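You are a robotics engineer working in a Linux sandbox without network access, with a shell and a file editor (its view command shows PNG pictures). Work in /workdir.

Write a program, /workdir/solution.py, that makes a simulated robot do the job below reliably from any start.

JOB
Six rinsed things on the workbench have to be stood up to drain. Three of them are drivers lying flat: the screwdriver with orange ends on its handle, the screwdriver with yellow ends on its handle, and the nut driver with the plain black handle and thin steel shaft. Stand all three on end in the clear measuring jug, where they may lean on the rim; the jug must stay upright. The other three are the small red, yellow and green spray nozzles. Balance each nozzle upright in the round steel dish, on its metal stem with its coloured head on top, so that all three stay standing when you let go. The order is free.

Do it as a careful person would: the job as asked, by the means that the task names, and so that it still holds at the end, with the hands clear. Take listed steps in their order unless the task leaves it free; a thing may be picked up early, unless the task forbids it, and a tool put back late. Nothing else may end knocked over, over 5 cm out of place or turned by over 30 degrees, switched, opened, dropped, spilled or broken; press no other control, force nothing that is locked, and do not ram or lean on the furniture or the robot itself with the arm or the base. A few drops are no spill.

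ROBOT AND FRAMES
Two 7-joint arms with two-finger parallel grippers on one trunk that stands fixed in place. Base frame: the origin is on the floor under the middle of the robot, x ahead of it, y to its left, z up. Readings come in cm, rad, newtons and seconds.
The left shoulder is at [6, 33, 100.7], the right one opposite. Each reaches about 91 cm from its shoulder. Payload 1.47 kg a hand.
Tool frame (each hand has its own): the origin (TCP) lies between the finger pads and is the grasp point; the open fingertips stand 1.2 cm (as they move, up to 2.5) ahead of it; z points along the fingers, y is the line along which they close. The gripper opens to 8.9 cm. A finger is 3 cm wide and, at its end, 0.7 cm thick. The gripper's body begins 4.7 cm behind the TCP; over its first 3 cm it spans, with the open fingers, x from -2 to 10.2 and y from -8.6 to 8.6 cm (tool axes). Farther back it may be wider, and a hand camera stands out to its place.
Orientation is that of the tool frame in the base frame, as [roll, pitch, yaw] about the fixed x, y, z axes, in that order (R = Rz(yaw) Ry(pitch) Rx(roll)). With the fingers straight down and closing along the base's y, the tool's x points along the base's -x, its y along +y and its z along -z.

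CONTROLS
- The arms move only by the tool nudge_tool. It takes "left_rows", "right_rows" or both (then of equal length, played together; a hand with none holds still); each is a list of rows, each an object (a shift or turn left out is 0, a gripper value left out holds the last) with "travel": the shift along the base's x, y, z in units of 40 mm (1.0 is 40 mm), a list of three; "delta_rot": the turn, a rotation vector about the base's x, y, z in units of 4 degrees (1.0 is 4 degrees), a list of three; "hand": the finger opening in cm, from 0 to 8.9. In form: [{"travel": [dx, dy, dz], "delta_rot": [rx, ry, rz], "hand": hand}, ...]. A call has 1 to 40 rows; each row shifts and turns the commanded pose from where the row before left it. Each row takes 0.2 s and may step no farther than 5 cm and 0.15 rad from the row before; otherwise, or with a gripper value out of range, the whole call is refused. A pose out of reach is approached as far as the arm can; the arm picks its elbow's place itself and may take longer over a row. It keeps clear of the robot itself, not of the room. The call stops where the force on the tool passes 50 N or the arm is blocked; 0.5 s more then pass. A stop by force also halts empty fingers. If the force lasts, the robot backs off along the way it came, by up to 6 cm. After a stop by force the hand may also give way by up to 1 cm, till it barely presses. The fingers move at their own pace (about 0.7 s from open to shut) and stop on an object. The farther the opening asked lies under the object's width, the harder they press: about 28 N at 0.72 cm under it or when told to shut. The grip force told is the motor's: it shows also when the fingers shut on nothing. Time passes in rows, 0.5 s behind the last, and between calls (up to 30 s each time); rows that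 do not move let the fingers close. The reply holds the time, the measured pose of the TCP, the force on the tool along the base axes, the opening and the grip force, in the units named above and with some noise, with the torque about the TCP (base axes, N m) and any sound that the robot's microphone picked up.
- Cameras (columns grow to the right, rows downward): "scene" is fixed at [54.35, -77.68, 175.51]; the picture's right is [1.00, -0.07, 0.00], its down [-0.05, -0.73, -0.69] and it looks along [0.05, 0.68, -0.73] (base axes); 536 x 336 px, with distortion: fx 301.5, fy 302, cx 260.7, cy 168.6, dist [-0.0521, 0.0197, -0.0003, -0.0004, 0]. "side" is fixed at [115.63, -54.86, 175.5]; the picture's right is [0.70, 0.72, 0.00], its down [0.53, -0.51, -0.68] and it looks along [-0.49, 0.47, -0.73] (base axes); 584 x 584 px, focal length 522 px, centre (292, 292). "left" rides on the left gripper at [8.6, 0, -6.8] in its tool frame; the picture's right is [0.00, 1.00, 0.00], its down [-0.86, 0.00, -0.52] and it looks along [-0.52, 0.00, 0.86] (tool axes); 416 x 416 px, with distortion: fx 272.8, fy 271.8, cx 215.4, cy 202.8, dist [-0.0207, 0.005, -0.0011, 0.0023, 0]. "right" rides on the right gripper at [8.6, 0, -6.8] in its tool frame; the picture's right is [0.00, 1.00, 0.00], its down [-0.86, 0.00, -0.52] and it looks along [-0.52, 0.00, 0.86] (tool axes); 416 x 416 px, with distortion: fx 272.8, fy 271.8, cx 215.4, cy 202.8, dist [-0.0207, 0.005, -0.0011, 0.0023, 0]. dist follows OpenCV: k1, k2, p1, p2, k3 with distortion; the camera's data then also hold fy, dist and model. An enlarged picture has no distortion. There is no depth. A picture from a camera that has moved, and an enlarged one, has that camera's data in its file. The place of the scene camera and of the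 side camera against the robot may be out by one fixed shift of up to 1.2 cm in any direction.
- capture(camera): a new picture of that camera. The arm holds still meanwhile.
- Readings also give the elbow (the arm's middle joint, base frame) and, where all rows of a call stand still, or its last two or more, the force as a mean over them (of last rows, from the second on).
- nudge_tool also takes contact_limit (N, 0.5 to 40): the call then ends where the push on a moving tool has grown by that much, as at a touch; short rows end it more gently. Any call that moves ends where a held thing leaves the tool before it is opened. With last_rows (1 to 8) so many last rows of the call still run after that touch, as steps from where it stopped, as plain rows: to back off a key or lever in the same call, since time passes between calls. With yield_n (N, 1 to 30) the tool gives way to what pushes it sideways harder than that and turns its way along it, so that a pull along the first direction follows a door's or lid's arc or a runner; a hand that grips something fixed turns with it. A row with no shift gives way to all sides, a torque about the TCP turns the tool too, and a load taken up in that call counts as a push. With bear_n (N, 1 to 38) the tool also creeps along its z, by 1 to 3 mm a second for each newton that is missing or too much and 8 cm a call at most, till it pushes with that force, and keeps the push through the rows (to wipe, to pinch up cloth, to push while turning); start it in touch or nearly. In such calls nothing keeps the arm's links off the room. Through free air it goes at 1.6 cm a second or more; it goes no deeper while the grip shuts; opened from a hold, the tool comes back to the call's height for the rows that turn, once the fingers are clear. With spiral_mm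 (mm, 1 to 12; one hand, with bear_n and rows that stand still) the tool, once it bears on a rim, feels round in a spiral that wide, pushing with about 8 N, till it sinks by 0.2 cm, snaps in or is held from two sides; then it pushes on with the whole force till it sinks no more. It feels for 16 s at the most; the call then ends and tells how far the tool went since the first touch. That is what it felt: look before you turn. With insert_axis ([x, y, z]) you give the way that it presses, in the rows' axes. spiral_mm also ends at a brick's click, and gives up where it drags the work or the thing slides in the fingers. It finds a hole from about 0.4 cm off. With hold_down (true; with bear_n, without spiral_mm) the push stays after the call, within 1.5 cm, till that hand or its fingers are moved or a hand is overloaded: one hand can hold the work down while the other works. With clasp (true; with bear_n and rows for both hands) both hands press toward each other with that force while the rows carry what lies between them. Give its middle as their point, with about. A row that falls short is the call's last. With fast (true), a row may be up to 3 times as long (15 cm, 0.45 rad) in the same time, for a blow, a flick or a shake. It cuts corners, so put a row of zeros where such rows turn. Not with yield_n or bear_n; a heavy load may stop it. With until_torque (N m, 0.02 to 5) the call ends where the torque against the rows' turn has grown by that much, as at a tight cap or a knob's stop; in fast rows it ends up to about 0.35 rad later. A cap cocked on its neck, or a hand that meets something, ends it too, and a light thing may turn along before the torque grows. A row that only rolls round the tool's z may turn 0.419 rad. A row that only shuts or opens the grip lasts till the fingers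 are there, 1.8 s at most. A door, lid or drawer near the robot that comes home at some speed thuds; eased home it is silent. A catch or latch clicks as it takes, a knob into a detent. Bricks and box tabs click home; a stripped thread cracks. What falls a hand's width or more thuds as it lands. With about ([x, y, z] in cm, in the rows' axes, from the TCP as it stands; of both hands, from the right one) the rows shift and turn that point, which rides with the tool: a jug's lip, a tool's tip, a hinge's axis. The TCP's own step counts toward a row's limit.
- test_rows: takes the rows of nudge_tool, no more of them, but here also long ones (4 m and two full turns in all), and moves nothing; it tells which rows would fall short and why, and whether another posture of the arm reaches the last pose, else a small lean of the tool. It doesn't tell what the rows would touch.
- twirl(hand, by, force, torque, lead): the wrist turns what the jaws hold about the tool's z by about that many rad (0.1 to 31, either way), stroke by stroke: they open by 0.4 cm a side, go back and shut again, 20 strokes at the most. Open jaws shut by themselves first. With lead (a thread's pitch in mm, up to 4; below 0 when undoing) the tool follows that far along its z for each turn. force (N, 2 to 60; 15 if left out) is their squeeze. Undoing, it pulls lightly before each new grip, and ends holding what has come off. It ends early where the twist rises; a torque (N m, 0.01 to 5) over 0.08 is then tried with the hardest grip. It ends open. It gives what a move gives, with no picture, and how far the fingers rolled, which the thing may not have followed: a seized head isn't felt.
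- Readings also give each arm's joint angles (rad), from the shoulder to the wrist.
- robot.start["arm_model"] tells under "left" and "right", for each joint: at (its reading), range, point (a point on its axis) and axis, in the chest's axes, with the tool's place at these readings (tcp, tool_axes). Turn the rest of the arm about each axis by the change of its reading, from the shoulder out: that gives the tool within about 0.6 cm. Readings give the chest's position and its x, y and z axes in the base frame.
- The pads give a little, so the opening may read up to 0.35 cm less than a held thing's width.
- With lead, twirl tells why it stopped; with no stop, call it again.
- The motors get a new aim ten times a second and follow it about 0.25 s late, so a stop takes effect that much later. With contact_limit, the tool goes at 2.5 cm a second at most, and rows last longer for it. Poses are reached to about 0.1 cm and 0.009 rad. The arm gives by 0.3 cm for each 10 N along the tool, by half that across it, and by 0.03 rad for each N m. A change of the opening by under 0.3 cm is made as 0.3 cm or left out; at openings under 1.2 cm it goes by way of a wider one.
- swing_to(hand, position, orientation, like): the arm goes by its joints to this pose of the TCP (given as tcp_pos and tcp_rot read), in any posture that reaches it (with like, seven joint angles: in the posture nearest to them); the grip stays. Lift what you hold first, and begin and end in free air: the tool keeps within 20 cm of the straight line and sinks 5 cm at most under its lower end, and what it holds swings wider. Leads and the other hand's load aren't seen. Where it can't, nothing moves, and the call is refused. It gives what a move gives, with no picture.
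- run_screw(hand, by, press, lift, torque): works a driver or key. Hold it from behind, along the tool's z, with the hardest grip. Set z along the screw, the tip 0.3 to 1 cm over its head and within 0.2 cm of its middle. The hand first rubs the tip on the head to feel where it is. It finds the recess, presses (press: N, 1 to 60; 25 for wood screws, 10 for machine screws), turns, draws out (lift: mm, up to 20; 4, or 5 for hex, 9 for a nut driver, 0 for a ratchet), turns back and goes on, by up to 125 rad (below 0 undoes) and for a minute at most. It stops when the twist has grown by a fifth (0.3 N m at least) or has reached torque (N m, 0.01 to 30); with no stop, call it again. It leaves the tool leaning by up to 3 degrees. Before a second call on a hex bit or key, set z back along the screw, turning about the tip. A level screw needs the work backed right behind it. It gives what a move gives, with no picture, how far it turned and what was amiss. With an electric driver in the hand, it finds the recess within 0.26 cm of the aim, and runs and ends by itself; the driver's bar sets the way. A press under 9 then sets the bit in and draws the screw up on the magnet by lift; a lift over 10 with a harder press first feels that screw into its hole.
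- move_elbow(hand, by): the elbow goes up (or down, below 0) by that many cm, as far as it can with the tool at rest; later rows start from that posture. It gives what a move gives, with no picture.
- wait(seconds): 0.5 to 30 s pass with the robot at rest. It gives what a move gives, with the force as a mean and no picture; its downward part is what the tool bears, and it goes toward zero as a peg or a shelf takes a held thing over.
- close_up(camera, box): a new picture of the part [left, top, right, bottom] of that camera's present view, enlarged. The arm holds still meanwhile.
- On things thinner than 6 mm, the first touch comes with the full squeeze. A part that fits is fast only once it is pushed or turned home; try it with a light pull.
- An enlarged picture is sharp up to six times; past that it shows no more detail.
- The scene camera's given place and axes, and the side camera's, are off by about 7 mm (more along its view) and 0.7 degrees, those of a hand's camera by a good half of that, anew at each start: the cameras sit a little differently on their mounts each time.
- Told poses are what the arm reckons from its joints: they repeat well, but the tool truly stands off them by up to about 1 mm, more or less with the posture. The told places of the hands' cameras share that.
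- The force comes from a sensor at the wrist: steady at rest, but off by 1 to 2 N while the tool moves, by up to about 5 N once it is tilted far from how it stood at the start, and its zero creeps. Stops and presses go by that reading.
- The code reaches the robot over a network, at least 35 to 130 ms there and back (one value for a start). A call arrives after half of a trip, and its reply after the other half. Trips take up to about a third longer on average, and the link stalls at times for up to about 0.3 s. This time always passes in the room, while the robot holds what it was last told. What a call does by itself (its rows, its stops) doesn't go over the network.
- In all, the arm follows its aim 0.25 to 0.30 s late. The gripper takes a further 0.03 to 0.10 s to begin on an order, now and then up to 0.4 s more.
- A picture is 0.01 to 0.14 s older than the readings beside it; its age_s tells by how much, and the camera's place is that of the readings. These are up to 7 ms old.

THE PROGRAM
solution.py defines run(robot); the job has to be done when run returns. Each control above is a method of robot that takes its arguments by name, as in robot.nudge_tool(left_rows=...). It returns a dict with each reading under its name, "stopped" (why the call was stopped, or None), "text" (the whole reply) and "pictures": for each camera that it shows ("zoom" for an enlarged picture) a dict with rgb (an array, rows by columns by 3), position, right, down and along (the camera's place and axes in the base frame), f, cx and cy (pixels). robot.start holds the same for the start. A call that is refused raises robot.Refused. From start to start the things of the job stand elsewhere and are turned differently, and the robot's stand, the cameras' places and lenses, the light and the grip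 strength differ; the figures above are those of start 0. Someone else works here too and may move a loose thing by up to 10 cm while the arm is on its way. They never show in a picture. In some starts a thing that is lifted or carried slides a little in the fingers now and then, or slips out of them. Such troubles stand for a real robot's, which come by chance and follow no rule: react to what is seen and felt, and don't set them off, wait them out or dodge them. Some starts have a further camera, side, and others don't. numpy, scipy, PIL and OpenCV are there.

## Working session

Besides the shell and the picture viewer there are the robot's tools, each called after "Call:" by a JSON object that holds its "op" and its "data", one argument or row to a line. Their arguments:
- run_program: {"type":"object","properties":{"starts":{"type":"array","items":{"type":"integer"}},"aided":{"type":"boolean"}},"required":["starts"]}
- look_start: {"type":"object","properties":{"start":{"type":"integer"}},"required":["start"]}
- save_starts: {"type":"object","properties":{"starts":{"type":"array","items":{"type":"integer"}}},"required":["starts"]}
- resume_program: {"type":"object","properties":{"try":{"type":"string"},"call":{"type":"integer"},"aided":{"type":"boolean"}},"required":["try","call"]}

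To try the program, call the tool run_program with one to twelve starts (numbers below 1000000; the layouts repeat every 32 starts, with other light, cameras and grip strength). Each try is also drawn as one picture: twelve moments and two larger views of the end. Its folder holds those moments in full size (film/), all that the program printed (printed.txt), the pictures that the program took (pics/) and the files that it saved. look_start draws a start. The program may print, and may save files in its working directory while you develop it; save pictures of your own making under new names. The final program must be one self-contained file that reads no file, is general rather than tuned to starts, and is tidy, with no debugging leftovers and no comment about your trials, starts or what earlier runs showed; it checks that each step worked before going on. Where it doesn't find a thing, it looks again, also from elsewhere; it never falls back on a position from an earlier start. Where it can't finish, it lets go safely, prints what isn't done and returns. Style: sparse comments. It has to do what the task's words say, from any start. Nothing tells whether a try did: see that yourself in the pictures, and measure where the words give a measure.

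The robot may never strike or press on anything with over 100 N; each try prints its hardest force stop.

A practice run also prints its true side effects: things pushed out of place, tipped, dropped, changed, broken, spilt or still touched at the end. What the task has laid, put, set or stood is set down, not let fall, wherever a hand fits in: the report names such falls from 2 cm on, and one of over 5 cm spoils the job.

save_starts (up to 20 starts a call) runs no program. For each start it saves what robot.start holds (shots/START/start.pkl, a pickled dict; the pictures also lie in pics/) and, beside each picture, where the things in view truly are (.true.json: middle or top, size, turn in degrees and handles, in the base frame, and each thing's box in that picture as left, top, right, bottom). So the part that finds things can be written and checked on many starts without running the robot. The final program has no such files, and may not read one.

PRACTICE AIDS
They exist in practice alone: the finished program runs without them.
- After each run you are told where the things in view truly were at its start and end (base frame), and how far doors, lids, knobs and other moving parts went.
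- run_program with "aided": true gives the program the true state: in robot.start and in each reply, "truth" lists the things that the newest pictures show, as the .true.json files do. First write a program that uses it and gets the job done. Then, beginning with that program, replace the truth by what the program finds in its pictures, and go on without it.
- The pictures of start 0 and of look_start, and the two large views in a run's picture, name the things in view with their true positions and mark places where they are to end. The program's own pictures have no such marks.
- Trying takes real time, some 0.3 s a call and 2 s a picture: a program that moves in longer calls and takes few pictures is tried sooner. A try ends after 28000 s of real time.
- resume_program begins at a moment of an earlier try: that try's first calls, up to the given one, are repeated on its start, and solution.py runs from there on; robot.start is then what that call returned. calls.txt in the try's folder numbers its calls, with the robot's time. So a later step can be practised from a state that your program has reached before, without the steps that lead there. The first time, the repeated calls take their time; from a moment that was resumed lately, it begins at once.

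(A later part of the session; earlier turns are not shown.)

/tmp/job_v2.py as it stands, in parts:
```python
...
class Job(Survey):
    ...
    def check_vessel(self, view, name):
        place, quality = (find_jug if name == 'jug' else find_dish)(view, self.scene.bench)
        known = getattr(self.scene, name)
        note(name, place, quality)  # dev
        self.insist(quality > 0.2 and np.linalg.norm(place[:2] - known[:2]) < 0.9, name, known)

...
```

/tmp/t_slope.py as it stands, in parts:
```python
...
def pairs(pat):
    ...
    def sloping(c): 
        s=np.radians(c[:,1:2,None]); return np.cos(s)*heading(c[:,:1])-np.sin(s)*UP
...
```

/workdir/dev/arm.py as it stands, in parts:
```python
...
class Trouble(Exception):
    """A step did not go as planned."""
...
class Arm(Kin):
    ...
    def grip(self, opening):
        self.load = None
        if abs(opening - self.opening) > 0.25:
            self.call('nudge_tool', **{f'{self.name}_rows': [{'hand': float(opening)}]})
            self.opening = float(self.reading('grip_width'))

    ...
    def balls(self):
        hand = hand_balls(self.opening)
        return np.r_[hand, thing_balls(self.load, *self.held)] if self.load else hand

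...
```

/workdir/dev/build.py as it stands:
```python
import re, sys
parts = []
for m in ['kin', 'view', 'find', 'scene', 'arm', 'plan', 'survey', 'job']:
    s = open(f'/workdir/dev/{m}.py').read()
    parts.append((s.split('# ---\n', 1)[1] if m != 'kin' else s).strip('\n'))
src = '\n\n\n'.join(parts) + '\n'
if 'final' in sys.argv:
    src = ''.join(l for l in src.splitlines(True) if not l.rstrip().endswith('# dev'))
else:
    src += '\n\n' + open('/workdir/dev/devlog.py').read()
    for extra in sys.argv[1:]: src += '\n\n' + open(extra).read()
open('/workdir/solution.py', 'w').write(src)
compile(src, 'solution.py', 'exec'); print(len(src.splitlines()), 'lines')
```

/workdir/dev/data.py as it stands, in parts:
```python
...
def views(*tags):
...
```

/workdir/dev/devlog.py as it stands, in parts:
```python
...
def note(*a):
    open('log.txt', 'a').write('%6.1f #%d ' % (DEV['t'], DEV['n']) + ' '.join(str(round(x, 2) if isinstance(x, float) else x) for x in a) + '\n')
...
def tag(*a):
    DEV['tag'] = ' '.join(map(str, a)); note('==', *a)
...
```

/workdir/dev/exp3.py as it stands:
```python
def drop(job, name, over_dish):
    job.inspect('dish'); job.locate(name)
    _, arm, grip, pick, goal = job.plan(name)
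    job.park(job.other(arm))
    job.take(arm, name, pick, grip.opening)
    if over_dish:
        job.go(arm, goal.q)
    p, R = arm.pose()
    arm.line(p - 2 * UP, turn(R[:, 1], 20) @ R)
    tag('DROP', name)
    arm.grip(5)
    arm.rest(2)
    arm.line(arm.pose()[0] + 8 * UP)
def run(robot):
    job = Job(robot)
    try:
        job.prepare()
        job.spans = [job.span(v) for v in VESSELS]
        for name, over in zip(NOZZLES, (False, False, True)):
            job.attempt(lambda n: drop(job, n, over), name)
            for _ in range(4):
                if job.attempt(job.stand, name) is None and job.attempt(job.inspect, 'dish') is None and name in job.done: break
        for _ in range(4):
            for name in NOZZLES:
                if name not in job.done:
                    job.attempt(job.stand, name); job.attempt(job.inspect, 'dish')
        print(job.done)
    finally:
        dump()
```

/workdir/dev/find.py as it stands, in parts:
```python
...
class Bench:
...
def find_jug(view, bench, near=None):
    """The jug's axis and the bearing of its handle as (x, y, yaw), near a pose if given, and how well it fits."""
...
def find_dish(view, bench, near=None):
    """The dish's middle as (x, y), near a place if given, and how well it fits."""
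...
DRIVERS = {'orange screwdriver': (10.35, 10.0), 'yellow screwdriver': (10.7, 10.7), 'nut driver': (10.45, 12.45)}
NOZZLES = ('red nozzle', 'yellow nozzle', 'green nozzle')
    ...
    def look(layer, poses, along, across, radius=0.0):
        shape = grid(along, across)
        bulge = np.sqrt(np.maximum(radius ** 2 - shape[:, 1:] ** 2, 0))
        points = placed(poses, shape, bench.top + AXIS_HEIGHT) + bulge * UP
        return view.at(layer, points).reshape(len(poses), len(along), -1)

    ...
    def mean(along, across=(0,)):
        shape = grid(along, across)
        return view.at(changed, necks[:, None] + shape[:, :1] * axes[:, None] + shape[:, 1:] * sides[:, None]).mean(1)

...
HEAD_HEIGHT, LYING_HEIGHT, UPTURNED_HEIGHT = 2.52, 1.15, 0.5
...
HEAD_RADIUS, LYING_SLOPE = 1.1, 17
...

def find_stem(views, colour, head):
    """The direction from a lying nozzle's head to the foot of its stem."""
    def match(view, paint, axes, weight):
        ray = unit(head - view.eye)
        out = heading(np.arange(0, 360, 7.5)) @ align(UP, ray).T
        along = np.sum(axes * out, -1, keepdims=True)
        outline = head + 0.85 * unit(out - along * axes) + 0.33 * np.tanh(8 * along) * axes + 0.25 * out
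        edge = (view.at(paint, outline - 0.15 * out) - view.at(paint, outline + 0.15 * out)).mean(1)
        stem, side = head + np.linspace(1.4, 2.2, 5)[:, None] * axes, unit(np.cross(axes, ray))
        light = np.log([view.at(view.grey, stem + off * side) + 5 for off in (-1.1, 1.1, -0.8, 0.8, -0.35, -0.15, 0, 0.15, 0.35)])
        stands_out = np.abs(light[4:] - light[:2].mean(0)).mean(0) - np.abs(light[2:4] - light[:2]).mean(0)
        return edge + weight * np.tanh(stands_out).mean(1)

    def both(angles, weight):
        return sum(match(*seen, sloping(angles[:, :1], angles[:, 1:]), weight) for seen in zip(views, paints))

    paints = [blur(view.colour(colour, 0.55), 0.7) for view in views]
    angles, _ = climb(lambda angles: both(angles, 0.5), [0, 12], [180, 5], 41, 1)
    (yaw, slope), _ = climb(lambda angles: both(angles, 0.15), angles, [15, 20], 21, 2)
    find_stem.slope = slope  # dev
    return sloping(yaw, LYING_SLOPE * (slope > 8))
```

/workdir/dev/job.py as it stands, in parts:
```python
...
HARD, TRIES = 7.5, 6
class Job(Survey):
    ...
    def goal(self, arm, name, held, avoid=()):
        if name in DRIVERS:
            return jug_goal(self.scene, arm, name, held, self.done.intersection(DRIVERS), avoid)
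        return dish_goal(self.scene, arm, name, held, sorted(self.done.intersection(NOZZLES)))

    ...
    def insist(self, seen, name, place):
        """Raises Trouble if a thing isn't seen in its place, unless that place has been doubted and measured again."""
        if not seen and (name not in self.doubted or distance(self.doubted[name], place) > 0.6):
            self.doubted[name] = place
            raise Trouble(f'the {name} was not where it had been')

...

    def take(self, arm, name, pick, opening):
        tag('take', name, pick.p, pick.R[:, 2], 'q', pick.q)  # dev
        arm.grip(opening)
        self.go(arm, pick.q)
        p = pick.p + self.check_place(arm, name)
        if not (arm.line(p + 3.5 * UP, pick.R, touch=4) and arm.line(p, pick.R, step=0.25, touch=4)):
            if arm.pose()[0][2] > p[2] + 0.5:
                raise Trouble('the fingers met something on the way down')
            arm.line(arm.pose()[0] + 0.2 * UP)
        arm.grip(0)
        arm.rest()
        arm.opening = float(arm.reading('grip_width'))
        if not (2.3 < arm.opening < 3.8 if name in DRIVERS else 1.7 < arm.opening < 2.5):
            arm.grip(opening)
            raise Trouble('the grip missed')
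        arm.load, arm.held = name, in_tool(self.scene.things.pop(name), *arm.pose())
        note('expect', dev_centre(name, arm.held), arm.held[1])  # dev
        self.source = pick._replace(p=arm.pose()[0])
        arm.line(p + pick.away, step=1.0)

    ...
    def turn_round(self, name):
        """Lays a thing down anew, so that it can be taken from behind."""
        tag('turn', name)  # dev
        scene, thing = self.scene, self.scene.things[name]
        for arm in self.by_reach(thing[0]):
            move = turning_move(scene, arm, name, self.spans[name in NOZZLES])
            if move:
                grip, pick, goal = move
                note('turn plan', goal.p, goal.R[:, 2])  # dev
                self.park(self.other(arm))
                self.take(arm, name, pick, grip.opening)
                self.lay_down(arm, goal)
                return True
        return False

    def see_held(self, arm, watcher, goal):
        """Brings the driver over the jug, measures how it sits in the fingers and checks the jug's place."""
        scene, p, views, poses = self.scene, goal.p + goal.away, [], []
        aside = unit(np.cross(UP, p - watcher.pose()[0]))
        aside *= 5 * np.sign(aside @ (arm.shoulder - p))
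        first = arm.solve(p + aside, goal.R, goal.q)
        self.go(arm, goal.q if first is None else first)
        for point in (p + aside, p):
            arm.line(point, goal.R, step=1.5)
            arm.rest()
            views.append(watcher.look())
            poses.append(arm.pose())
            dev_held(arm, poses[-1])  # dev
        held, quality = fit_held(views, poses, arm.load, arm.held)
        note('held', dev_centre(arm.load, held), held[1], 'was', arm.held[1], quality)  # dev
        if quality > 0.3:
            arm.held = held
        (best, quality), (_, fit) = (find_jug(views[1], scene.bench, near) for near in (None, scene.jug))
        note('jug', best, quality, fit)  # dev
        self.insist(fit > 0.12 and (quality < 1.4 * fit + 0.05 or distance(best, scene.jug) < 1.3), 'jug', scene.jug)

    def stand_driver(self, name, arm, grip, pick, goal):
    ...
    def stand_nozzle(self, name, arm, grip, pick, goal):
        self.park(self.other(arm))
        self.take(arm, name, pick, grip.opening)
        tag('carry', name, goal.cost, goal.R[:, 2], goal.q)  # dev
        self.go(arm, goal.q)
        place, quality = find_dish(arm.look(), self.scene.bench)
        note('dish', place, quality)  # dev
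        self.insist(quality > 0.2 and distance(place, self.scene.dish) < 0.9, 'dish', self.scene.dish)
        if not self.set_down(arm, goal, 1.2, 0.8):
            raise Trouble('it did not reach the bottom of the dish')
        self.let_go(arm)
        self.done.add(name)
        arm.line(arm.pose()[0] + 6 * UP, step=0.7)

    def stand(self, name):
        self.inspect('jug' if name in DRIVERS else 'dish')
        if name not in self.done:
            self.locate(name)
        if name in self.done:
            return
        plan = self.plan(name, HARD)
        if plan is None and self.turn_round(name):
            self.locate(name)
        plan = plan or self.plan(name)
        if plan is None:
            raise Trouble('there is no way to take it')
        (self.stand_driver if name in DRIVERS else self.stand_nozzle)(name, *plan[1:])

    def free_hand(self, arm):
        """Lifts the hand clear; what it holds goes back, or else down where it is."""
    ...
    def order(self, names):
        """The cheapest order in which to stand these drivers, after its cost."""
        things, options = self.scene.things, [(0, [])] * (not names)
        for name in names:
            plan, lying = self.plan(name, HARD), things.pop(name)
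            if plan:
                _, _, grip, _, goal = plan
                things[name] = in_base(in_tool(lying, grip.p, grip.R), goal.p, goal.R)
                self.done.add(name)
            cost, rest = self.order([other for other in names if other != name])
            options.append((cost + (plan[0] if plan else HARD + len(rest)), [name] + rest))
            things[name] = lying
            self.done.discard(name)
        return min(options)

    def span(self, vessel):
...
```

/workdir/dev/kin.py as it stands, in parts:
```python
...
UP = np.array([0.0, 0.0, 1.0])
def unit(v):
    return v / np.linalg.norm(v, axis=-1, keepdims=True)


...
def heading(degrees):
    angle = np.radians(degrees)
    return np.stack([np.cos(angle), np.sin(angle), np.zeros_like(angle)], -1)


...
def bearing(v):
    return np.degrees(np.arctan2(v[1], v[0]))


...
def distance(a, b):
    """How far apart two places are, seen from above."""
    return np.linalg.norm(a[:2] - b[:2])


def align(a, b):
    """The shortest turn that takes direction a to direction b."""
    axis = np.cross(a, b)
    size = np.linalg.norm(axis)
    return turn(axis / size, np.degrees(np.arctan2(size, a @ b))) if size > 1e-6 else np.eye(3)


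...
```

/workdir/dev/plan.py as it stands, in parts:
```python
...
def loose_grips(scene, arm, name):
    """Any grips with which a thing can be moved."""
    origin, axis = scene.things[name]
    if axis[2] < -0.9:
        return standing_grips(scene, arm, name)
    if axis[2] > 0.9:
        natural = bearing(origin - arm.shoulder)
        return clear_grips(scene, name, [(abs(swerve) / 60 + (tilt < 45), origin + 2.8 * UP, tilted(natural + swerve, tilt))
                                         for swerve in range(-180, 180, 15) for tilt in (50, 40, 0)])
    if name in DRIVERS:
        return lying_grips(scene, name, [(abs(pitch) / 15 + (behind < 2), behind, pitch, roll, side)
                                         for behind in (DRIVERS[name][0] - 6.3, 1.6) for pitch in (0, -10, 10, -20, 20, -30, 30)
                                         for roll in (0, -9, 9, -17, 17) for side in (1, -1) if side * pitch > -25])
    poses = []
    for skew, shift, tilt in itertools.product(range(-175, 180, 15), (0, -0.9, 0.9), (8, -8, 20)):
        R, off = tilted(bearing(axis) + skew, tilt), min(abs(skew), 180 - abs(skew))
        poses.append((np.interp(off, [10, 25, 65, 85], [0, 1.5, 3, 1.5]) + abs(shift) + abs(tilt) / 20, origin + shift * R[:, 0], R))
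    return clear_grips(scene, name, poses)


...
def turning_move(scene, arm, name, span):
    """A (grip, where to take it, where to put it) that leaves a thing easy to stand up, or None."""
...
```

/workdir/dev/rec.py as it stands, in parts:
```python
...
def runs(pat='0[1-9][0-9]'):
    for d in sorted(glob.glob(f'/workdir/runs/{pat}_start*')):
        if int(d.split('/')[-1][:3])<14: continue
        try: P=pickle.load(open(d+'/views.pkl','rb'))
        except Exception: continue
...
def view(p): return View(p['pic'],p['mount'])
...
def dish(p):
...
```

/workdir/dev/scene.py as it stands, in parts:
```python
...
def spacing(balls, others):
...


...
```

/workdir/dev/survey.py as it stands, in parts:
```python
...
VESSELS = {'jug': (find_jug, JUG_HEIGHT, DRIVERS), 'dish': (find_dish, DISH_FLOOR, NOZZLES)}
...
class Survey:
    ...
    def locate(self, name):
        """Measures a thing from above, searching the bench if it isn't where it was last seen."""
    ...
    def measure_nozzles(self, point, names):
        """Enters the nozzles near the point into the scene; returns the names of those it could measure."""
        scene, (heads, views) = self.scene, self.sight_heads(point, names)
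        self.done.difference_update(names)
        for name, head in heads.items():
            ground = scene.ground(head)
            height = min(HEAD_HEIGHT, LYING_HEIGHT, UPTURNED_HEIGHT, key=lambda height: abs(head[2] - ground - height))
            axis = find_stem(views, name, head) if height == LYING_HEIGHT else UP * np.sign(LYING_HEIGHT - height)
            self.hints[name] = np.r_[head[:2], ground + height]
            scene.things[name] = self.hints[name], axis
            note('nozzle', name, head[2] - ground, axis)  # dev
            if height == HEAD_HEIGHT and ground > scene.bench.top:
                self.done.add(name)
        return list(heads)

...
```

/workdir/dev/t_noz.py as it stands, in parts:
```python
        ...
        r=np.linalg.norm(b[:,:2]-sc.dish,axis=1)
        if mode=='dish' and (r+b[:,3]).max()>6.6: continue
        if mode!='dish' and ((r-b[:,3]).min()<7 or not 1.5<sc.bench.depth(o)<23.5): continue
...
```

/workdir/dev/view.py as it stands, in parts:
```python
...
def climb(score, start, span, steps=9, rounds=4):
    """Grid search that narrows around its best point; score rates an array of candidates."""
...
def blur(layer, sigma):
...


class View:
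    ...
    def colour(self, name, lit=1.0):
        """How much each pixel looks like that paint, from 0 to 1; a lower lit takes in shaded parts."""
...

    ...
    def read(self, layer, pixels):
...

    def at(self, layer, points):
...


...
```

View /tmp/a.png

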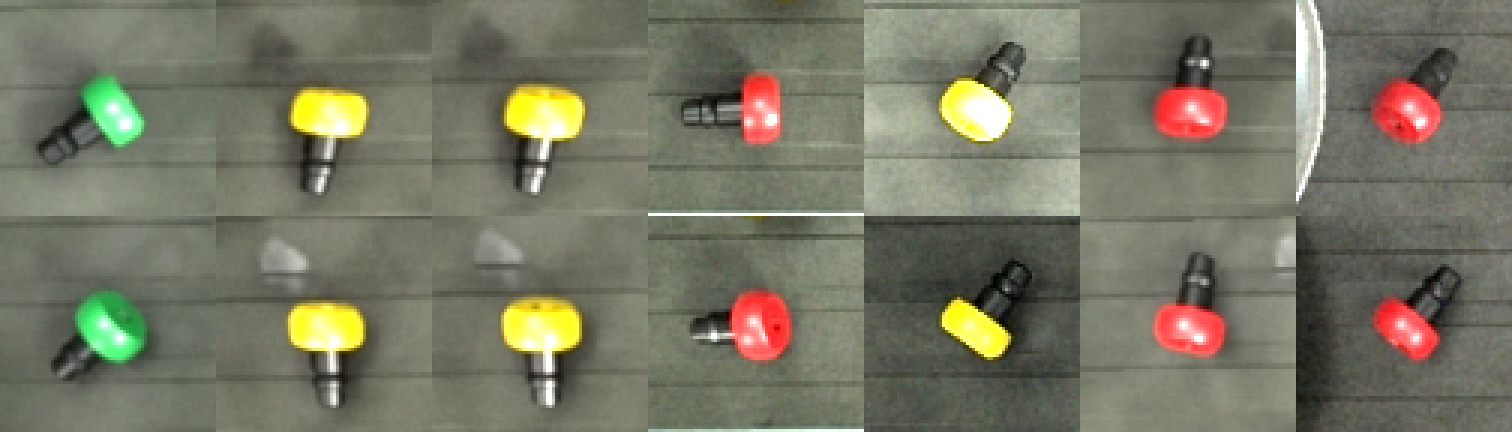

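```bash
cd /workdir/dev; python - <<'EOF'
def sub(path, a, b):
    s = open(path).read()
    assert s.count(a) == 1, (path, a)
    open(path, 'w').write(s.replace(a, b))
def between(path, a, b, new):
    s = open(path).read()
    i = s.index(a); j = s.index(b, i) if b else len(s)
    open(path, 'w').write(s[:i] + new + s[j:])
between('find.py', 'def find_stem(', None, '''def find_stem(views, colour, head):
    """The yaw and the slope from a lying nozzle's head to the foot of its stem."""
    def match(view, paint, axes, weight):
        ray = unit(head - view.eye)
        out = heading(np.arange(0, 360, 7.5)) @ align(UP, ray).T
        along = np.sum(axes * out, -1, keepdims=True)
        outline = head + 0.85 * unit(out - along * axes) + 0.33 * np.tanh(8 * along) * axes + 0.25 * out
        edge = (view.at(paint, outline - 0.15 * out) - view.at(paint, outline + 0.15 * out)).mean(1)
        stem, side = head + np.linspace(1.2, 2.2, 7)[:, None] * axes, unit(np.cross(axes, ray))
        light = np.log([[view.at(view.grey, stem + way * off * side) + 5 for off in (0.15, 0.28, 0.4, 0.8)] for way in (1, -1)])
        darker = (light[:, 3] - light[:, :3].min(1)).min(0) * (1 - view.at(paint, stem))
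        return edge + weight * np.tanh(darker / 0.4).mean(1)

    def both(angles, weight):
        return sum(match(*seen, sloping(angles[:, :1], angles[:, 1:]), weight) for seen in zip(views, paints))

    paints = [blur(view.colour(colour, 0.55), 0.7) for view in views]
    angles, _ = climb(lambda angles: both(angles, 1.0), [0, 12], [180, 5], 41, 1)
    find_stem.curve = both(np.c_[angles[0] + np.arange(0, 360, 9), np.full(40, 14)], 1.0)  # dev
    return climb(lambda angles: both(angles, 0.15), angles, [15, 20], 21, 2)[0]
''')
sub('survey.py', '''            axis = find_stem(views, name, head) if height == LYING_HEIGHT else UP * np.sign(LYING_HEIGHT - height)
''', '''            axis = UP * np.sign(LYING_HEIGHT - height)
            if height == LYING_HEIGHT:
                yaw, slope = find_stem(views, name, head)
                note('stem', yaw, slope)  # dev
                axis = sloping(yaw, LYING_SLOPE if slope > 10 or ground > scene.bench.top else 0)
''')
sub('plan.py', "(0, -0.9, 0.9), (8, -8, 20)):", "(0, -0.9, 0.9), (8, -8, 20, 33, 46)):")
sub('job.py', '''        plan = self.plan(name, HARD)
        if plan is None and self.turn_round(name):
            self.locate(name)
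        plan = plan or self.plan(name)
        if plan is None:
''', '''        plan = self.plan(name, HARD)
        for _ in range(4):
            if plan or not (self.turn_round(name) or self.make_room(name)):
                break
            self.locate(name)
            plan = self.plan(name)
        plan = plan or self.plan(name)
        if plan is None:
''')
sub('job.py', '''    def see_held(''', '''    def make_room(self, name):
        """Moves a neighbour out of the way of a thing that cannot be taken."""
        scene = self.scene
        gaps = {other: spacing(scene.balls(name), scene.balls(other)) for other in scene.things
                if other != name and not (other in DRIVERS and other in self.done)}
        return not self.plan(name) and any(self.turn_round(other) for other in sorted(gaps, key=gaps.get) if gaps[other] < 3.5)

    def see_held(''')
sub('job.py', '''        if not (2.3 < arm.opening < 3.8 if name in DRIVERS else 1.7 < arm.opening < 2.5):
''', '''        self.done.discard(name)
        if not (2.3 if name in DRIVERS else 0.6) < arm.opening < 3.8:
''')
sub('job.py', '''        self.take(arm, name, pick, grip.opening)
        tag('carry', name, goal.cost, goal.R[:, 2], goal.q)  # dev
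''', '''        self.take(arm, name, pick, grip.opening)
        if abs(arm.opening - 2 * HEAD_RADIUS) > 0.3:
            raise Trouble('it sits askew in the fingers')
        tag('carry', name, goal.cost, goal.R[:, 2], goal.q)  # dev
''')
sub('job.py', '''            move = turning_move(scene, arm, name, self.spans[name in NOZZLES])
''', '''            move = turning_move(scene, arm, name, self.spans[name in NOZZLES])
''')
EOF
cat > /tmp/t_slope2.py <<'EOF'
import sys; sys.path.insert(0,'/tmp')
from t_slope import *
import find
for name,i,V,col,head,miss,t in pairs('01[5-9]'):
    a=find_stem(V,col,head); c=find.find_stem.curve; print(name[-2:],i,col[0],'D' if head[2]>88 else 'B',90-t['tilt'],'%.0f'%a[1],'yaw %.0f %.0f'%(a[0],bearing(np.array(t['centre'])-head)),'%.1f %.1f'%(c[0],c[5:-4].max()),end=' | ')
EOF
python /tmp/t_slope2.py
cat > /tmp/t_d.py <<'EOF'
import sys; sys.path.insert(0,'/workdir/dev')
from rec import *
rng=np.random.default_rng(0); L=[]
for name,P,bench in runs():
    for i,p in enumerate(P):
        if p['tag'].startswith('carry') and 'nozzle' in p['tag']:
            v=view(p); d=dish(p)
            if d is None: continue
            g,q=find_dish(v,bench); _,f=find_dish(v,bench,d+0.15)
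            far=[find_dish(v,bench,d+r*heading(rng.uniform(0,360))[:2])[1] for r in (3,3,5,5,8,8)]
            L.append((distance(g,d),q,f,*far,-p['pose'][1][2,2]))
L=np.array(L); print(len(L)); print(L[np.argsort(L[:,2])][:12]); print(np.percentile(L[:,3:9]/L[:,1:2],[50,90,100],axis=0))
EOF
python /tmp/t_d.py
```

```text
66 54 g B 17 24 yaw 85 78 3.1 1.7 | 66 57 g B 17 22 yaw 84 79 3.1 1.7 | 74 49 y B 17 -2 yaw 155 -177 1.9 1.3 | 74 59 y B 17 18 yaw 150 -177 1.9 1.5 | 86 53 r B 17 21 yaw 97 97 2.3 1.5 | 86 56 r B 17 19 yaw 97 98 2.4 1.4 | 86 90 r B 17 21 yaw 97 99 2.5 1.5 | 33 16 r B 0 1 yaw 17 16 3.3 1.3 | 33 21 r D 17 10 yaw -124 -123 3.2 0.8 | 33 24 r D 17 6 yaw -121 -124 3.2 1.0 | 33 27 r D 17 6 yaw -125 -124 3.3 1.0 | 33 30 r B 17 17 yaw -101 -104 3.2 1.4 | 33 51 y B 17 30 yaw -38 -47 2.5 1.3 | 33 65 g D 17 14 yaw 11 4 3.7 1.7 | 33 87 g D 17 14 yaw 14 3 3.7 1.6 | 34 16 r B 17 17 yaw -77 -71 2.9 1.4 | 34 56 g D 16 12 yaw -59 -52 3.6 1.4 | 34 58 g D 16 9 yaw -57 -53 3.6 1.5 | 36 16 r B 17 18 yaw -11 -11 3.0 1.9 | 36 19 r B 17 17 yaw -2 -4 3.0 1.8 | 36 59 g D 17 16 yaw 78 64 3.1 0.5 | 36 61 g D 17 10 yaw 75 62 3.1 0.7 | 36 68 g D 17 9 yaw 77 61 3.0 0.7 | 39 16 r B 17 19 yaw -40 -31 3.1 1.6 | 39 19 r B 17 21 yaw -40 -30 3.1 1.7 | 39 55 g D 17 13 yaw 64 65 3.5 1.3 | 39 59 g D 17 9 yaw -75 -73 3.2 0.8 | 39 62 g B 17 22 yaw -83 -81 3.0 1.5 | 39 121 r B 17 19 yaw -78 -73 3.0 1.7 | 31
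[[1.06 0.25 0.27 0.2  0.22 0.17 0.21 0.13 0.13 0.65]
 [0.17 0.31 0.31 0.1  0.2  0.18 0.17 0.09 0.13 0.93]
 [0.27 0.31 0.31 0.19 0.2  0.17 0.09 0.13 0.05 0.71]
 [0.34 0.35 0.35 0.17 0.22 0.2  0.19 0.05 0.13 0.71]
 [0.22 0.35 0.35 0.23 0.24 0.19 0.24 0.2  0.15 0.57]
 [0.21 0.35 0.35 0.18 0.16 0.11 0.13 0.06 0.06 0.93]
 [0.28 0.36 0.36 0.18 0.16 0.21 0.13 0.14 0.12 0.93]
 [0.25 0.36 0.36 0.18 0.18 0.12 0.18 0.11 0.13 0.93]
 [2.42 0.26 0.37 0.16 0.23 0.17 0.12 0.18 0.07 0.71]
 [0.31 0.4  0.4  0.11 0.14 0.2  0.17 0.16 0.16 0.93]
 [0.06 0.44 0.42 0.24 0.19 0.17 0.22 0.14 0.18 0.93]
 [0.37 0.43 0.43 0.13 0.2  0.2  0.2  0.19 0.18 0.92]]
[[0.5  0.46 0.41 0.39 0.31 0.31]
 [0.63 0.65 0.57 0.56 0.47 0.41]
 [0.81 0.88 0.67 0.82 0.71 0.5 ]]
```

```bash
cd /workdir/dev; python - <<'EOF'
def sub(path, a, b):
    s = open(path).read()
    assert s.count(a) == 1, (path, a)
    open(path, 'w').write(s.replace(a, b))
sub('find.py', '''        darker = (light[:, 3] - light[:, :3].min(1)).min(0) * (1 - view.at(paint, stem))
        return edge + weight * np.tanh(darker / 0.4).mean(1)
''', '''        stands_out = np.abs(light[:, 3:] - light[:, :3]).max(1).min(0) - np.abs(light[0, 3] - light[1, 3]) / 2
        return edge + weight * (np.tanh(stands_out / 0.5) * (1 - view.at(paint, stem))).mean(1)
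''')
sub('job.py', '''        (best, quality), (_, fit) = (find_jug(views[1], scene.bench, near) for near in (None, scene.jug))
        note('jug', best, quality, fit)  # dev
        self.insist(fit > 0.12 and (quality < 1.4 * fit + 0.05 or distance(best, scene.jug) < 1.3), 'jug', scene.jug)
''', '''        self.check_vessel(views[1], 'jug')
''')
sub('job.py', '''        scene, p, views, poses = self.scene, goal.p + goal.away, [], []
''', '''        p, views, poses = goal.p + goal.away, [], []
''')
sub('job.py', '''        place, quality = find_dish(arm.look(), self.scene.bench)
        note('dish', place, quality)  # dev
        self.insist(quality > 0.2 and distance(place, self.scene.dish) < 0.9, 'dish', self.scene.dish)
''', '''        self.check_vessel(arm.look(), 'dish')
''')
sub('job.py', '''    def take(self''', '''    def check_vessel(self, view, name):
        known = getattr(self.scene, name)
        (best, quality), (_, fit) = (VESSELS[name][0](view, self.scene.bench, near) for near in (None, known))
        note(name, best, quality, fit)  # dev
        self.insist(fit > 0.12 and (quality < 1.4 * fit + 0.05 or distance(best, known) < 1.3), name, known)

    def take(self''')
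EOF
python /tmp/t_slope2.py; sed -i "s/mode=='dish' and (r+b/mode=='dish' and state=='lev' or mode=='dish' and (r+b/" t_noz.py
(timeout 550 python t_noz.py bench 1 96 > /tmp/o1 2>&1 &  timeout 550 python t_noz.py dish 1 96 > /tmp/o2 2>&1; wait); echo; cat /tmp/o1 /tmp/o2
```

```text
66 54 g B 17 24 yaw 85 78 2.7 1.5 | 66 57 g B 17 24 yaw 83 79 2.7 1.5 | 74 49 y B 17 35 yaw 176 -177 2.0 1.2 | 74 59 y B 17 32 yaw 177 -177 2.1 1.2 | 86 53 r B 17 21 yaw 95 97 2.4 1.4 | 86 56 r B 17 18 yaw 93 98 2.1 1.3 | 86 90 r B 17 21 yaw 96 99 2.4 1.4 | 33 16 r B 0 2 yaw 17 16 3.0 1.2 | 33 21 r D 17 10 yaw -124 -123 3.0 0.9 | 33 24 r D 17 6 yaw -121 -124 3.2 1.0 | 33 27 r D 17 5 yaw -125 -124 3.3 1.0 | 33 30 r B 17 17 yaw -98 -104 3.2 1.4 | 33 51 y B 17 30 yaw -37 -47 2.2 1.2 | 33 65 g D 17 14 yaw 12 4 3.6 1.7 | 33 87 g D 17 13 yaw 14 3 3.6 1.5 | 34 16 r B 17 20 yaw -73 -71 2.7 1.4 | 34 56 g D 16 12 yaw -59 -52 3.4 1.2 | 34 58 g D 16 9 yaw -57 -53 3.5 1.3 | 36 16 r B 17 21 yaw -10 -11 3.0 1.8 | 36 19 r B 17 20 yaw 2 -4 3.1 1.8 | 36 59 g D 17 15 yaw 77 64 3.0 0.8 | 36 61 g D 17 10 yaw 75 62 2.8 0.8 | 36 68 g D 17 10 yaw 77 61 2.8 0.7 | 39 16 r B 17 19 yaw -40 -31 2.6 1.6 | 39 19 r B 17 20 yaw -40 -30 2.8 1.7 | 39 55 g D 17 10 yaw 65 65 3.4 1.4 | 39 59 g D 17 10 yaw -75 -73 3.2 0.9 | 39 62 g B 17 22 yaw -83 -81 3.0 1.5 | 39 121 r B 17 20 yaw -76 -73 2.8 1.5 | 
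[(('lev', 'turn'), 16), (('lie', 'direct'), 41), (('lie', 'turn'), 17), (('up', 'lift'), 4), (('up', 'turn'), 18)]
10 lie 2 NONE r 0.8 radial 39 gap 0.0 depth 18.1 reach 74 grips 19 4s
20 lie 1 NONE r 5.1 radial 143 gap 5.0 depth 13.1 reach 71 grips 1 3s
5 up 2 NONE r 5.0 radial 49 gap 4.6 depth 16.3 reach 70 grips 0 13s
0 lie 2 NONE r 4.4 radial 53 gap 3.0 depth 12.4 reach 74 grips 8 3s
4 up 2 NONE r 1.0 radial 48 gap 1.6 depth 19.6 reach 69 grips 0 1s
9 up 2 NONE r 0.5 radial 39 gap 0.9 depth 12.0 reach 60 grips 0 1s
22 lie 2 NONE r 1.0 radial 105 gap 0.4 depth 19.5 reach 75 grips 13 3s
[(('lie', 'NONE'), 4), (('lie', 'direct'), 14), (('lie', 'turn'), 45), (('up', 'NONE'), 3), (('up', 'lift'), 9), (('up', 'turn'), 21)]
```

```bash
cd /workdir/dev; sed -i 's/for _ in range(4):/for _ in range(3):/' exp3.py; python build.py exp3.py
cat > nz.sh <<'EOF'
#!/bin/bash
# nozzle story of a run
grep -E "DROP|nozzle [a-z]* nozzle|TROUBLE|TRUE spray|== take|== turn|== carry|turn plan|touch|stem|expect|HELD spray" $1/log.txt | grep -vE "saw|head |nozzle 2\.[0-9]* " | awk '/HELD/{h=$0; next} /touch|TROUBLE|DROP/{if(h)print h; h=""} {print}' | sed -E 's/ q \[.*//; s/ nozzle//g; s/ +/ /g; s/^ ?[0-9.]+ //' | cut -c1-90 | tr '\n' ';' | sed 's/;#[0-9]* == DROP/\nDROP/g; s/;#[0-9]* /; /g'; echo
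EOF
chmod +x nz.sh
```

```text
1659 lines
```

Call:
{"op": "run_program", "data": {
  "starts": [34,35,36,41],
  "aided": true
}}

```text
start 34: the program ran to its end; ended at 458 s after 244 calls; force stops 0; side effects: none; picture: runs/017_start34/film.png
truly, at the start (base frame, cm): cross screwdriver middle [70.0, -29.0, 87.5], turned -45.0 degrees; measuring jug middle [62.0, -41.1, 93.2], turned 52.0 degrees; flat screwdriver middle [74.3, -24.7, 87.5], turned -45.0 degrees; nut driver middle [83.2, -8.0, 87.5], turned 52.0 degrees; spray nozzle middle [24.2, -76.1, 87.5], turned 58.0 degrees; steel parts dish middle [47.7, -58.5, 88.1], turned -21.0 degrees; spray nozzle middle [15.1, -78.1, 87.5], turned 158.0 degrees; spray nozzle middle [28.9, -55.1, 87.5], turned -109.0 degrees
truly, at the end (base frame, cm): cross screwdriver middle [70.0, -29.0, 87.5], turned -45.0 degrees; measuring jug middle [62.0, -41.1, 93.2], turned 52.0 degrees; flat screwdriver middle [74.3, -24.7, 87.5], turned -45.0 degrees; nut driver middle [83.2, -8.0, 87.5], turned 52.0 degrees; spray nozzle middle [44.4, -60.2, 88.9], turned -151.0 degrees; steel parts dish middle [47.7, -58.5, 88.1], turned -21.0 degrees; spray nozzle middle [48.3, -55.3, 88.9], turned -4.0 degrees; spray nozzle middle [49.9, -61.3, 88.9], turned -92.0 degrees; warning tag middle [62.5, -77.4, 109.9], turned to -0.0 degrees (shut 0.0, open 80.0); wheel middle [67.9, -58.4, 96.2], turned to -0.0 degrees (shut 0.0, open 360.0); off button middle [67.5, -62.1, 119.4], slid to -0.0 (shut 0.0, open 0.4); on button middle [67.5, -62.1, 121.4], slid to -0.0 (shut 0.0, open 0.4); power cord middle [53.0, -89.3, 87.9]; plastic warning card middle [55.3, -91.7, 87.5], turned -135.0 degrees
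truly, parts that move: on button slides from 0 (shut) to 4 (open) mm: -0 at the start, -0 to -0 on the way, -0 at the end; off button slides from 0 (shut) to 4 (open) mm: -0 at the start, -0 to -0 on the way, -0 at the end; wheel turns from 0 (shut) to 360 (open) degrees: -0 at the start, -0 to -0 on the way, -0 at the end; warning tag turns from 0 (shut) to 80 (open) degrees: -0 at the start, -0 to -0 on the way, -0 at the end; coupler sleeve slides from 0 (shut) to 5 (open) mm: -0 at the start, -0 to -0 on the way, -0 at the end; pressure knob turns from 0 (shut) to 330 (open) degrees: 0 at the start, 0 to 0 on the way, 0 at the end; test button slides from 0 (shut) to 3 (open) mm: -0 at the start, -0 to -0 on the way, -0 at the end
{'green nozzle', 'red nozzle', 'yellow nozzle'}

start 35: the program ran to its end; ended at 857 s after 474 calls; force stops 0; side effects: none; picture: runs/017_start35/film.png
truly, at the start (base frame, cm): cross screwdriver middle [70.0, 24.0, 87.5], turned 0.0 degrees; measuring jug middle [75.3, 3.9, 93.2], turned 23.0 degrees; flat screwdriver middle [70.0, 30.0, 87.5], turned 0.0 degrees; nut driver middle [70.0, 45.2, 87.5], turned -70.0 degrees; spray nozzle middle [81.9, -13.4, 87.5], turned -67.0 degrees; steel parts dish middle [65.5, -29.6, 88.1], turned 5.0 degrees; spray nozzle middle [65.2, -45.0, 87.5], turned -25.0 degrees; spray nozzle middle [59.3, -55.3, 87.5], turned 79.0 degrees
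truly, at the end (base frame, cm): cross screwdriver middle [70.0, 24.0, 87.5], turned 0.0 degrees; measuring jug middle [70.8, 11.4, 93.2], turned 24.0 degrees; flat screwdriver middle [70.0, 30.0, 87.5], turned 0.0 degrees; nut driver middle [70.0, 45.2, 87.5], turned -70.0 degrees; spray nozzle middle [64.4, -32.0, 88.9], turned 177.0 degrees; steel parts dish middle [65.5, -29.6, 88.1], turned 5.0 degrees; spray nozzle middle [68.4, -29.3, 88.9], turned -116.0 degrees; spray nozzle middle [63.6, -26.6, 88.9], turned -177.0 degrees; warning tag middle [98.9, -15.5, 109.9], turned to -0.0 degrees (shut 0.0, open 80.0)
truly, parts that move: on button slides from 0 (shut) to 4 (open) mm: -0 at the start, -0 to -0 on the way, -0 at the end; off button slides from 0 (shut) to 4 (open) mm: -0 at the start, -0 to -0 on the way, -0 at the end; wheel turns from 0 (shut) to 360 (open) degrees: -0 at the start, -0 to -0 on the way, -0 at the end; coupler sleeve slides from 0 (shut) to 5 (open) mm: -0 at the start, -0 to -0 on the way, -0 at the end; warning tag turns from 0 (shut) to 80 (open) degrees: -0 at the start, -0 to -0 on the way, -0 at the end; pressure knob turns from 0 (shut) to 330 (open) degrees: 0 at the start, 0 to 0 on the way, 0 at the end; torque setting grip turns from 0 (shut) to 300 (open) degrees: 0 at the start, 0 to 0 on the way, 0 at the end; motor fan turns from 0 (shut) to 360 (open) degrees: 0 at the start, 0 to 0 on the way, 0 at the end
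{'green nozzle', 'red nozzle', 'yellow nozzle'}

start 36: the program ran to its end; ended at 1318 s after 703 calls; force stops 0; side effects: nozzle green tipped; spray nozzle was let fall 4 cm into its place; picture: runs/017_start36/film.png
truly, at the start (base frame, cm): cross screwdriver middle [65.0, 24.0, 87.5], turned 0.0 degrees; measuring jug middle [60.1, 8.0, 93.2], turned 174.0 degrees; flat screwdriver middle [65.0, 30.0, 87.5], turned 0.0 degrees; nut driver middle [67.0, 45.7, 87.5], turned -121.0 degrees; spray nozzle middle [62.8, -40.3, 87.5], turned -3.0 degrees; steel parts dish middle [72.9, -13.3, 88.1], turned -172.0 degrees; spray nozzle middle [69.9, -24.5, 87.5], turned 169.0 degrees; spray nozzle middle [73.5, -42.4, 87.5], turned 168.0 degrees
truly, at the end (base frame, cm): cross screwdriver middle [65.0, 24.0, 87.5], turned 0.0 degrees; measuring jug middle [60.1, 8.0, 93.2], turned 174.0 degrees; flat screwdriver middle [65.0, 30.0, 87.5], turned 0.0 degrees; nut driver middle [67.0, 45.7, 87.5], turned -121.0 degrees; spray nozzle middle [70.1, -10.8, 88.9], turned -104.0 degrees; steel parts dish middle [72.9, -13.3, 88.1], turned -172.0 degrees; spray nozzle middle [72.7, -16.9, 88.9], turned -104.0 degrees; spray nozzle middle [71.2, -13.0, 88.9], turned 31.0 degrees; warning tag middle [93.9, -15.6, 109.9], turned to -0.0 degrees (shut 0.0, open 80.0); wheel middle [84.3, 1.6, 96.2], turned to -0.0 degrees (shut 0.0, open 360.0); on button middle [86.6, -1.2, 121.4], slid to -0.0 (shut 0.0, open 0.4); power cord middle [95.5, -30.7, 87.9]; plastic warning card middle [98.9, -30.8, 87.5], turned -90.0 degrees; motor fan middle [102.5, -5.1, 117.2], turned to 0.0 degrees (shut 0.0, open 360.0); coupler sleeve middle [86.8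, 31.8, 120.9], slid to -0.0 (shut 0.0, open 0.5); test button middle [108.0, -12.4, 90.2], slid to -0.0 (shut 0.0, open 0.3)
truly, parts that move: coupler sleeve slides from 0 (shut) to 5 (open) mm: -0 at the start, -0 to -0 on the way, -0 at the end; on button slides from 0 (shut) to 4 (open) mm: -0 at the start, -0 to -0 on the way, -0 at the end; wheel turns from 0 (shut) to 360 (open) degrees: -0 at the start, -0 to -0 on the way, -0 at the end; warning tag turns from 0 (shut) to 80 (open) degrees: -0 at the start, -0 to -0 on the way, -0 at the end; pressure knob turns from 0 (shut) to 330 (open) degrees: 0 at the start, 0 to 0 on the way, 0 at the end; torque setting grip turns from 0 (shut) to 300 (open) degrees: 0 at the start, 0 to 0 on the way, 0 at the end; motor fan turns from 0 (shut) to 360 (open) degrees: 0 at the start, 0 to 0 on the way, 0 at the end; test button slides from 0 (shut) to 3 (open) mm: -0 at the start, -0 to -0 on the way, -0 at the end
green nozzle: the green nozzle was not found
green nozzle: the green nozzle was not found
green nozzle: the green nozzle was not found
green nozzle: the green nozzle was not found
green nozzle: the green nozzle was not found
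green nozzle: the green nozzle was not found
{'yellow nozzle', 'red nozzle'}

start 41: the program ran to its end; ended at 1064 s after 537 calls; force stops 0; side effects: nozzle red tipped; nozzle red on the floor; nozzle red was dropped, not set down; picture: runs/017_start41/film.png
truly, at the start (base frame, cm): cross screwdriver middle [65.0, 24.0, 87.5], turned 0.0 degrees; measuring jug middle [65.5, 9.5, 93.2], turned 94.0 degrees; flat screwdriver middle [65.0, 30.0, 87.5], turned 0.0 degrees; nut driver middle [60.8, 43.7, 87.5], turned 37.0 degrees; spray nozzle middle [55.1, -9.9, 87.5], turned 86.0 degrees; steel parts dish middle [65.5, -22.9, 88.1], turned -85.0 degrees; spray nozzle middle [59.2, -45.3, 87.5], turned 147.0 degrees; spray nozzle middle [56.1, -39.6, 87.5], turned 117.0 degrees
truly, at the end (base frame, cm): cross screwdriver middle [65.0, 24.0, 87.5], turned 0.0 degrees; measuring jug middle [65.5, 9.5, 93.2], turned 94.0 degrees; flat screwdriver middle [65.0, 30.0, 87.5], turned 0.0 degrees; nut driver middle [60.8, 43.7, 87.5], turned 37.0 degrees; spray nozzle middle [29.1, -3.6, 0.9], turned 178.0 degrees; steel parts dish middle [65.5, -22.9, 88.1], turned -85.0 degrees; spray nozzle middle [63.2, -20.4, 88.9], turned -50.0 degrees; spray nozzle middle [65.5, -26.5, 88.9], turned -140.0 degrees; warning tag middle [93.9, -15.5, 109.9], turned to -0.0 degrees (shut 0.0, open 80.0); power cord middle [95.6, -30.7, 87.9]; wheel middle [84.3, 1.6, 96.2], turned to -0.0 degrees (shut 0.0, open 360.0); on button middle [86.6, -1.2, 121.4], slid to -0.0 (shut 0.0, open 0.4); coupler sleeve middle [86.8, 31.8, 120.9], slid to -0.0 (shut 0.0, open 0.5); plastic warning card middle [98.9, -30.8, 87.5], turned -90.0 degrees
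truly, parts that move: coupler sleeve slides from 0 (shut) to 5 (open) mm: -0 at the start, -0 to -0 on the way, -0 at the end; on button slides from 0 (shut) to 4 (open) mm: -0 at the start, -0 to -0 on the way, -0 at the end; wheel turns from 0 (shut) to 360 (open) degrees: -0 at the start, -0 to -0 on the way, -0 at the end; warning tag turns from 0 (shut) to 80 (open) degrees: -0 at the start, -0 to -0 on the way, -0 at the end; motor fan turns from 0 (shut) to 360 (open) degrees: 0 at the start, 0 to 0 on the way, 0 at the end; pressure knob turns from 0 (shut) to 330 (open) degrees: 0 at the start, 0 to 0 on the way, 0 at the end; torque setting grip turns from 0 (shut) to 300 (open) degrees: 0 at the start, 0 to 0 on the way, 0 at the end; pliers handle turns from 0 (shut) to 24 (open) degrees: 16 at the start, 16 to 16 on the way, 16 at the end
red nozzle: the red nozzle was not found
red nozzle: the red nozzle was not found
red nozzle: the red nozzle was not found
yellow nozzle: the grip missed
green nozzle: it slipped out of the fingers
red nozzle: the red nozzle was not found
red nozzle: the red nozzle was not found
red nozzle: the red nozzle was not found
{'yellow nozzle', 'green nozzle'}
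```

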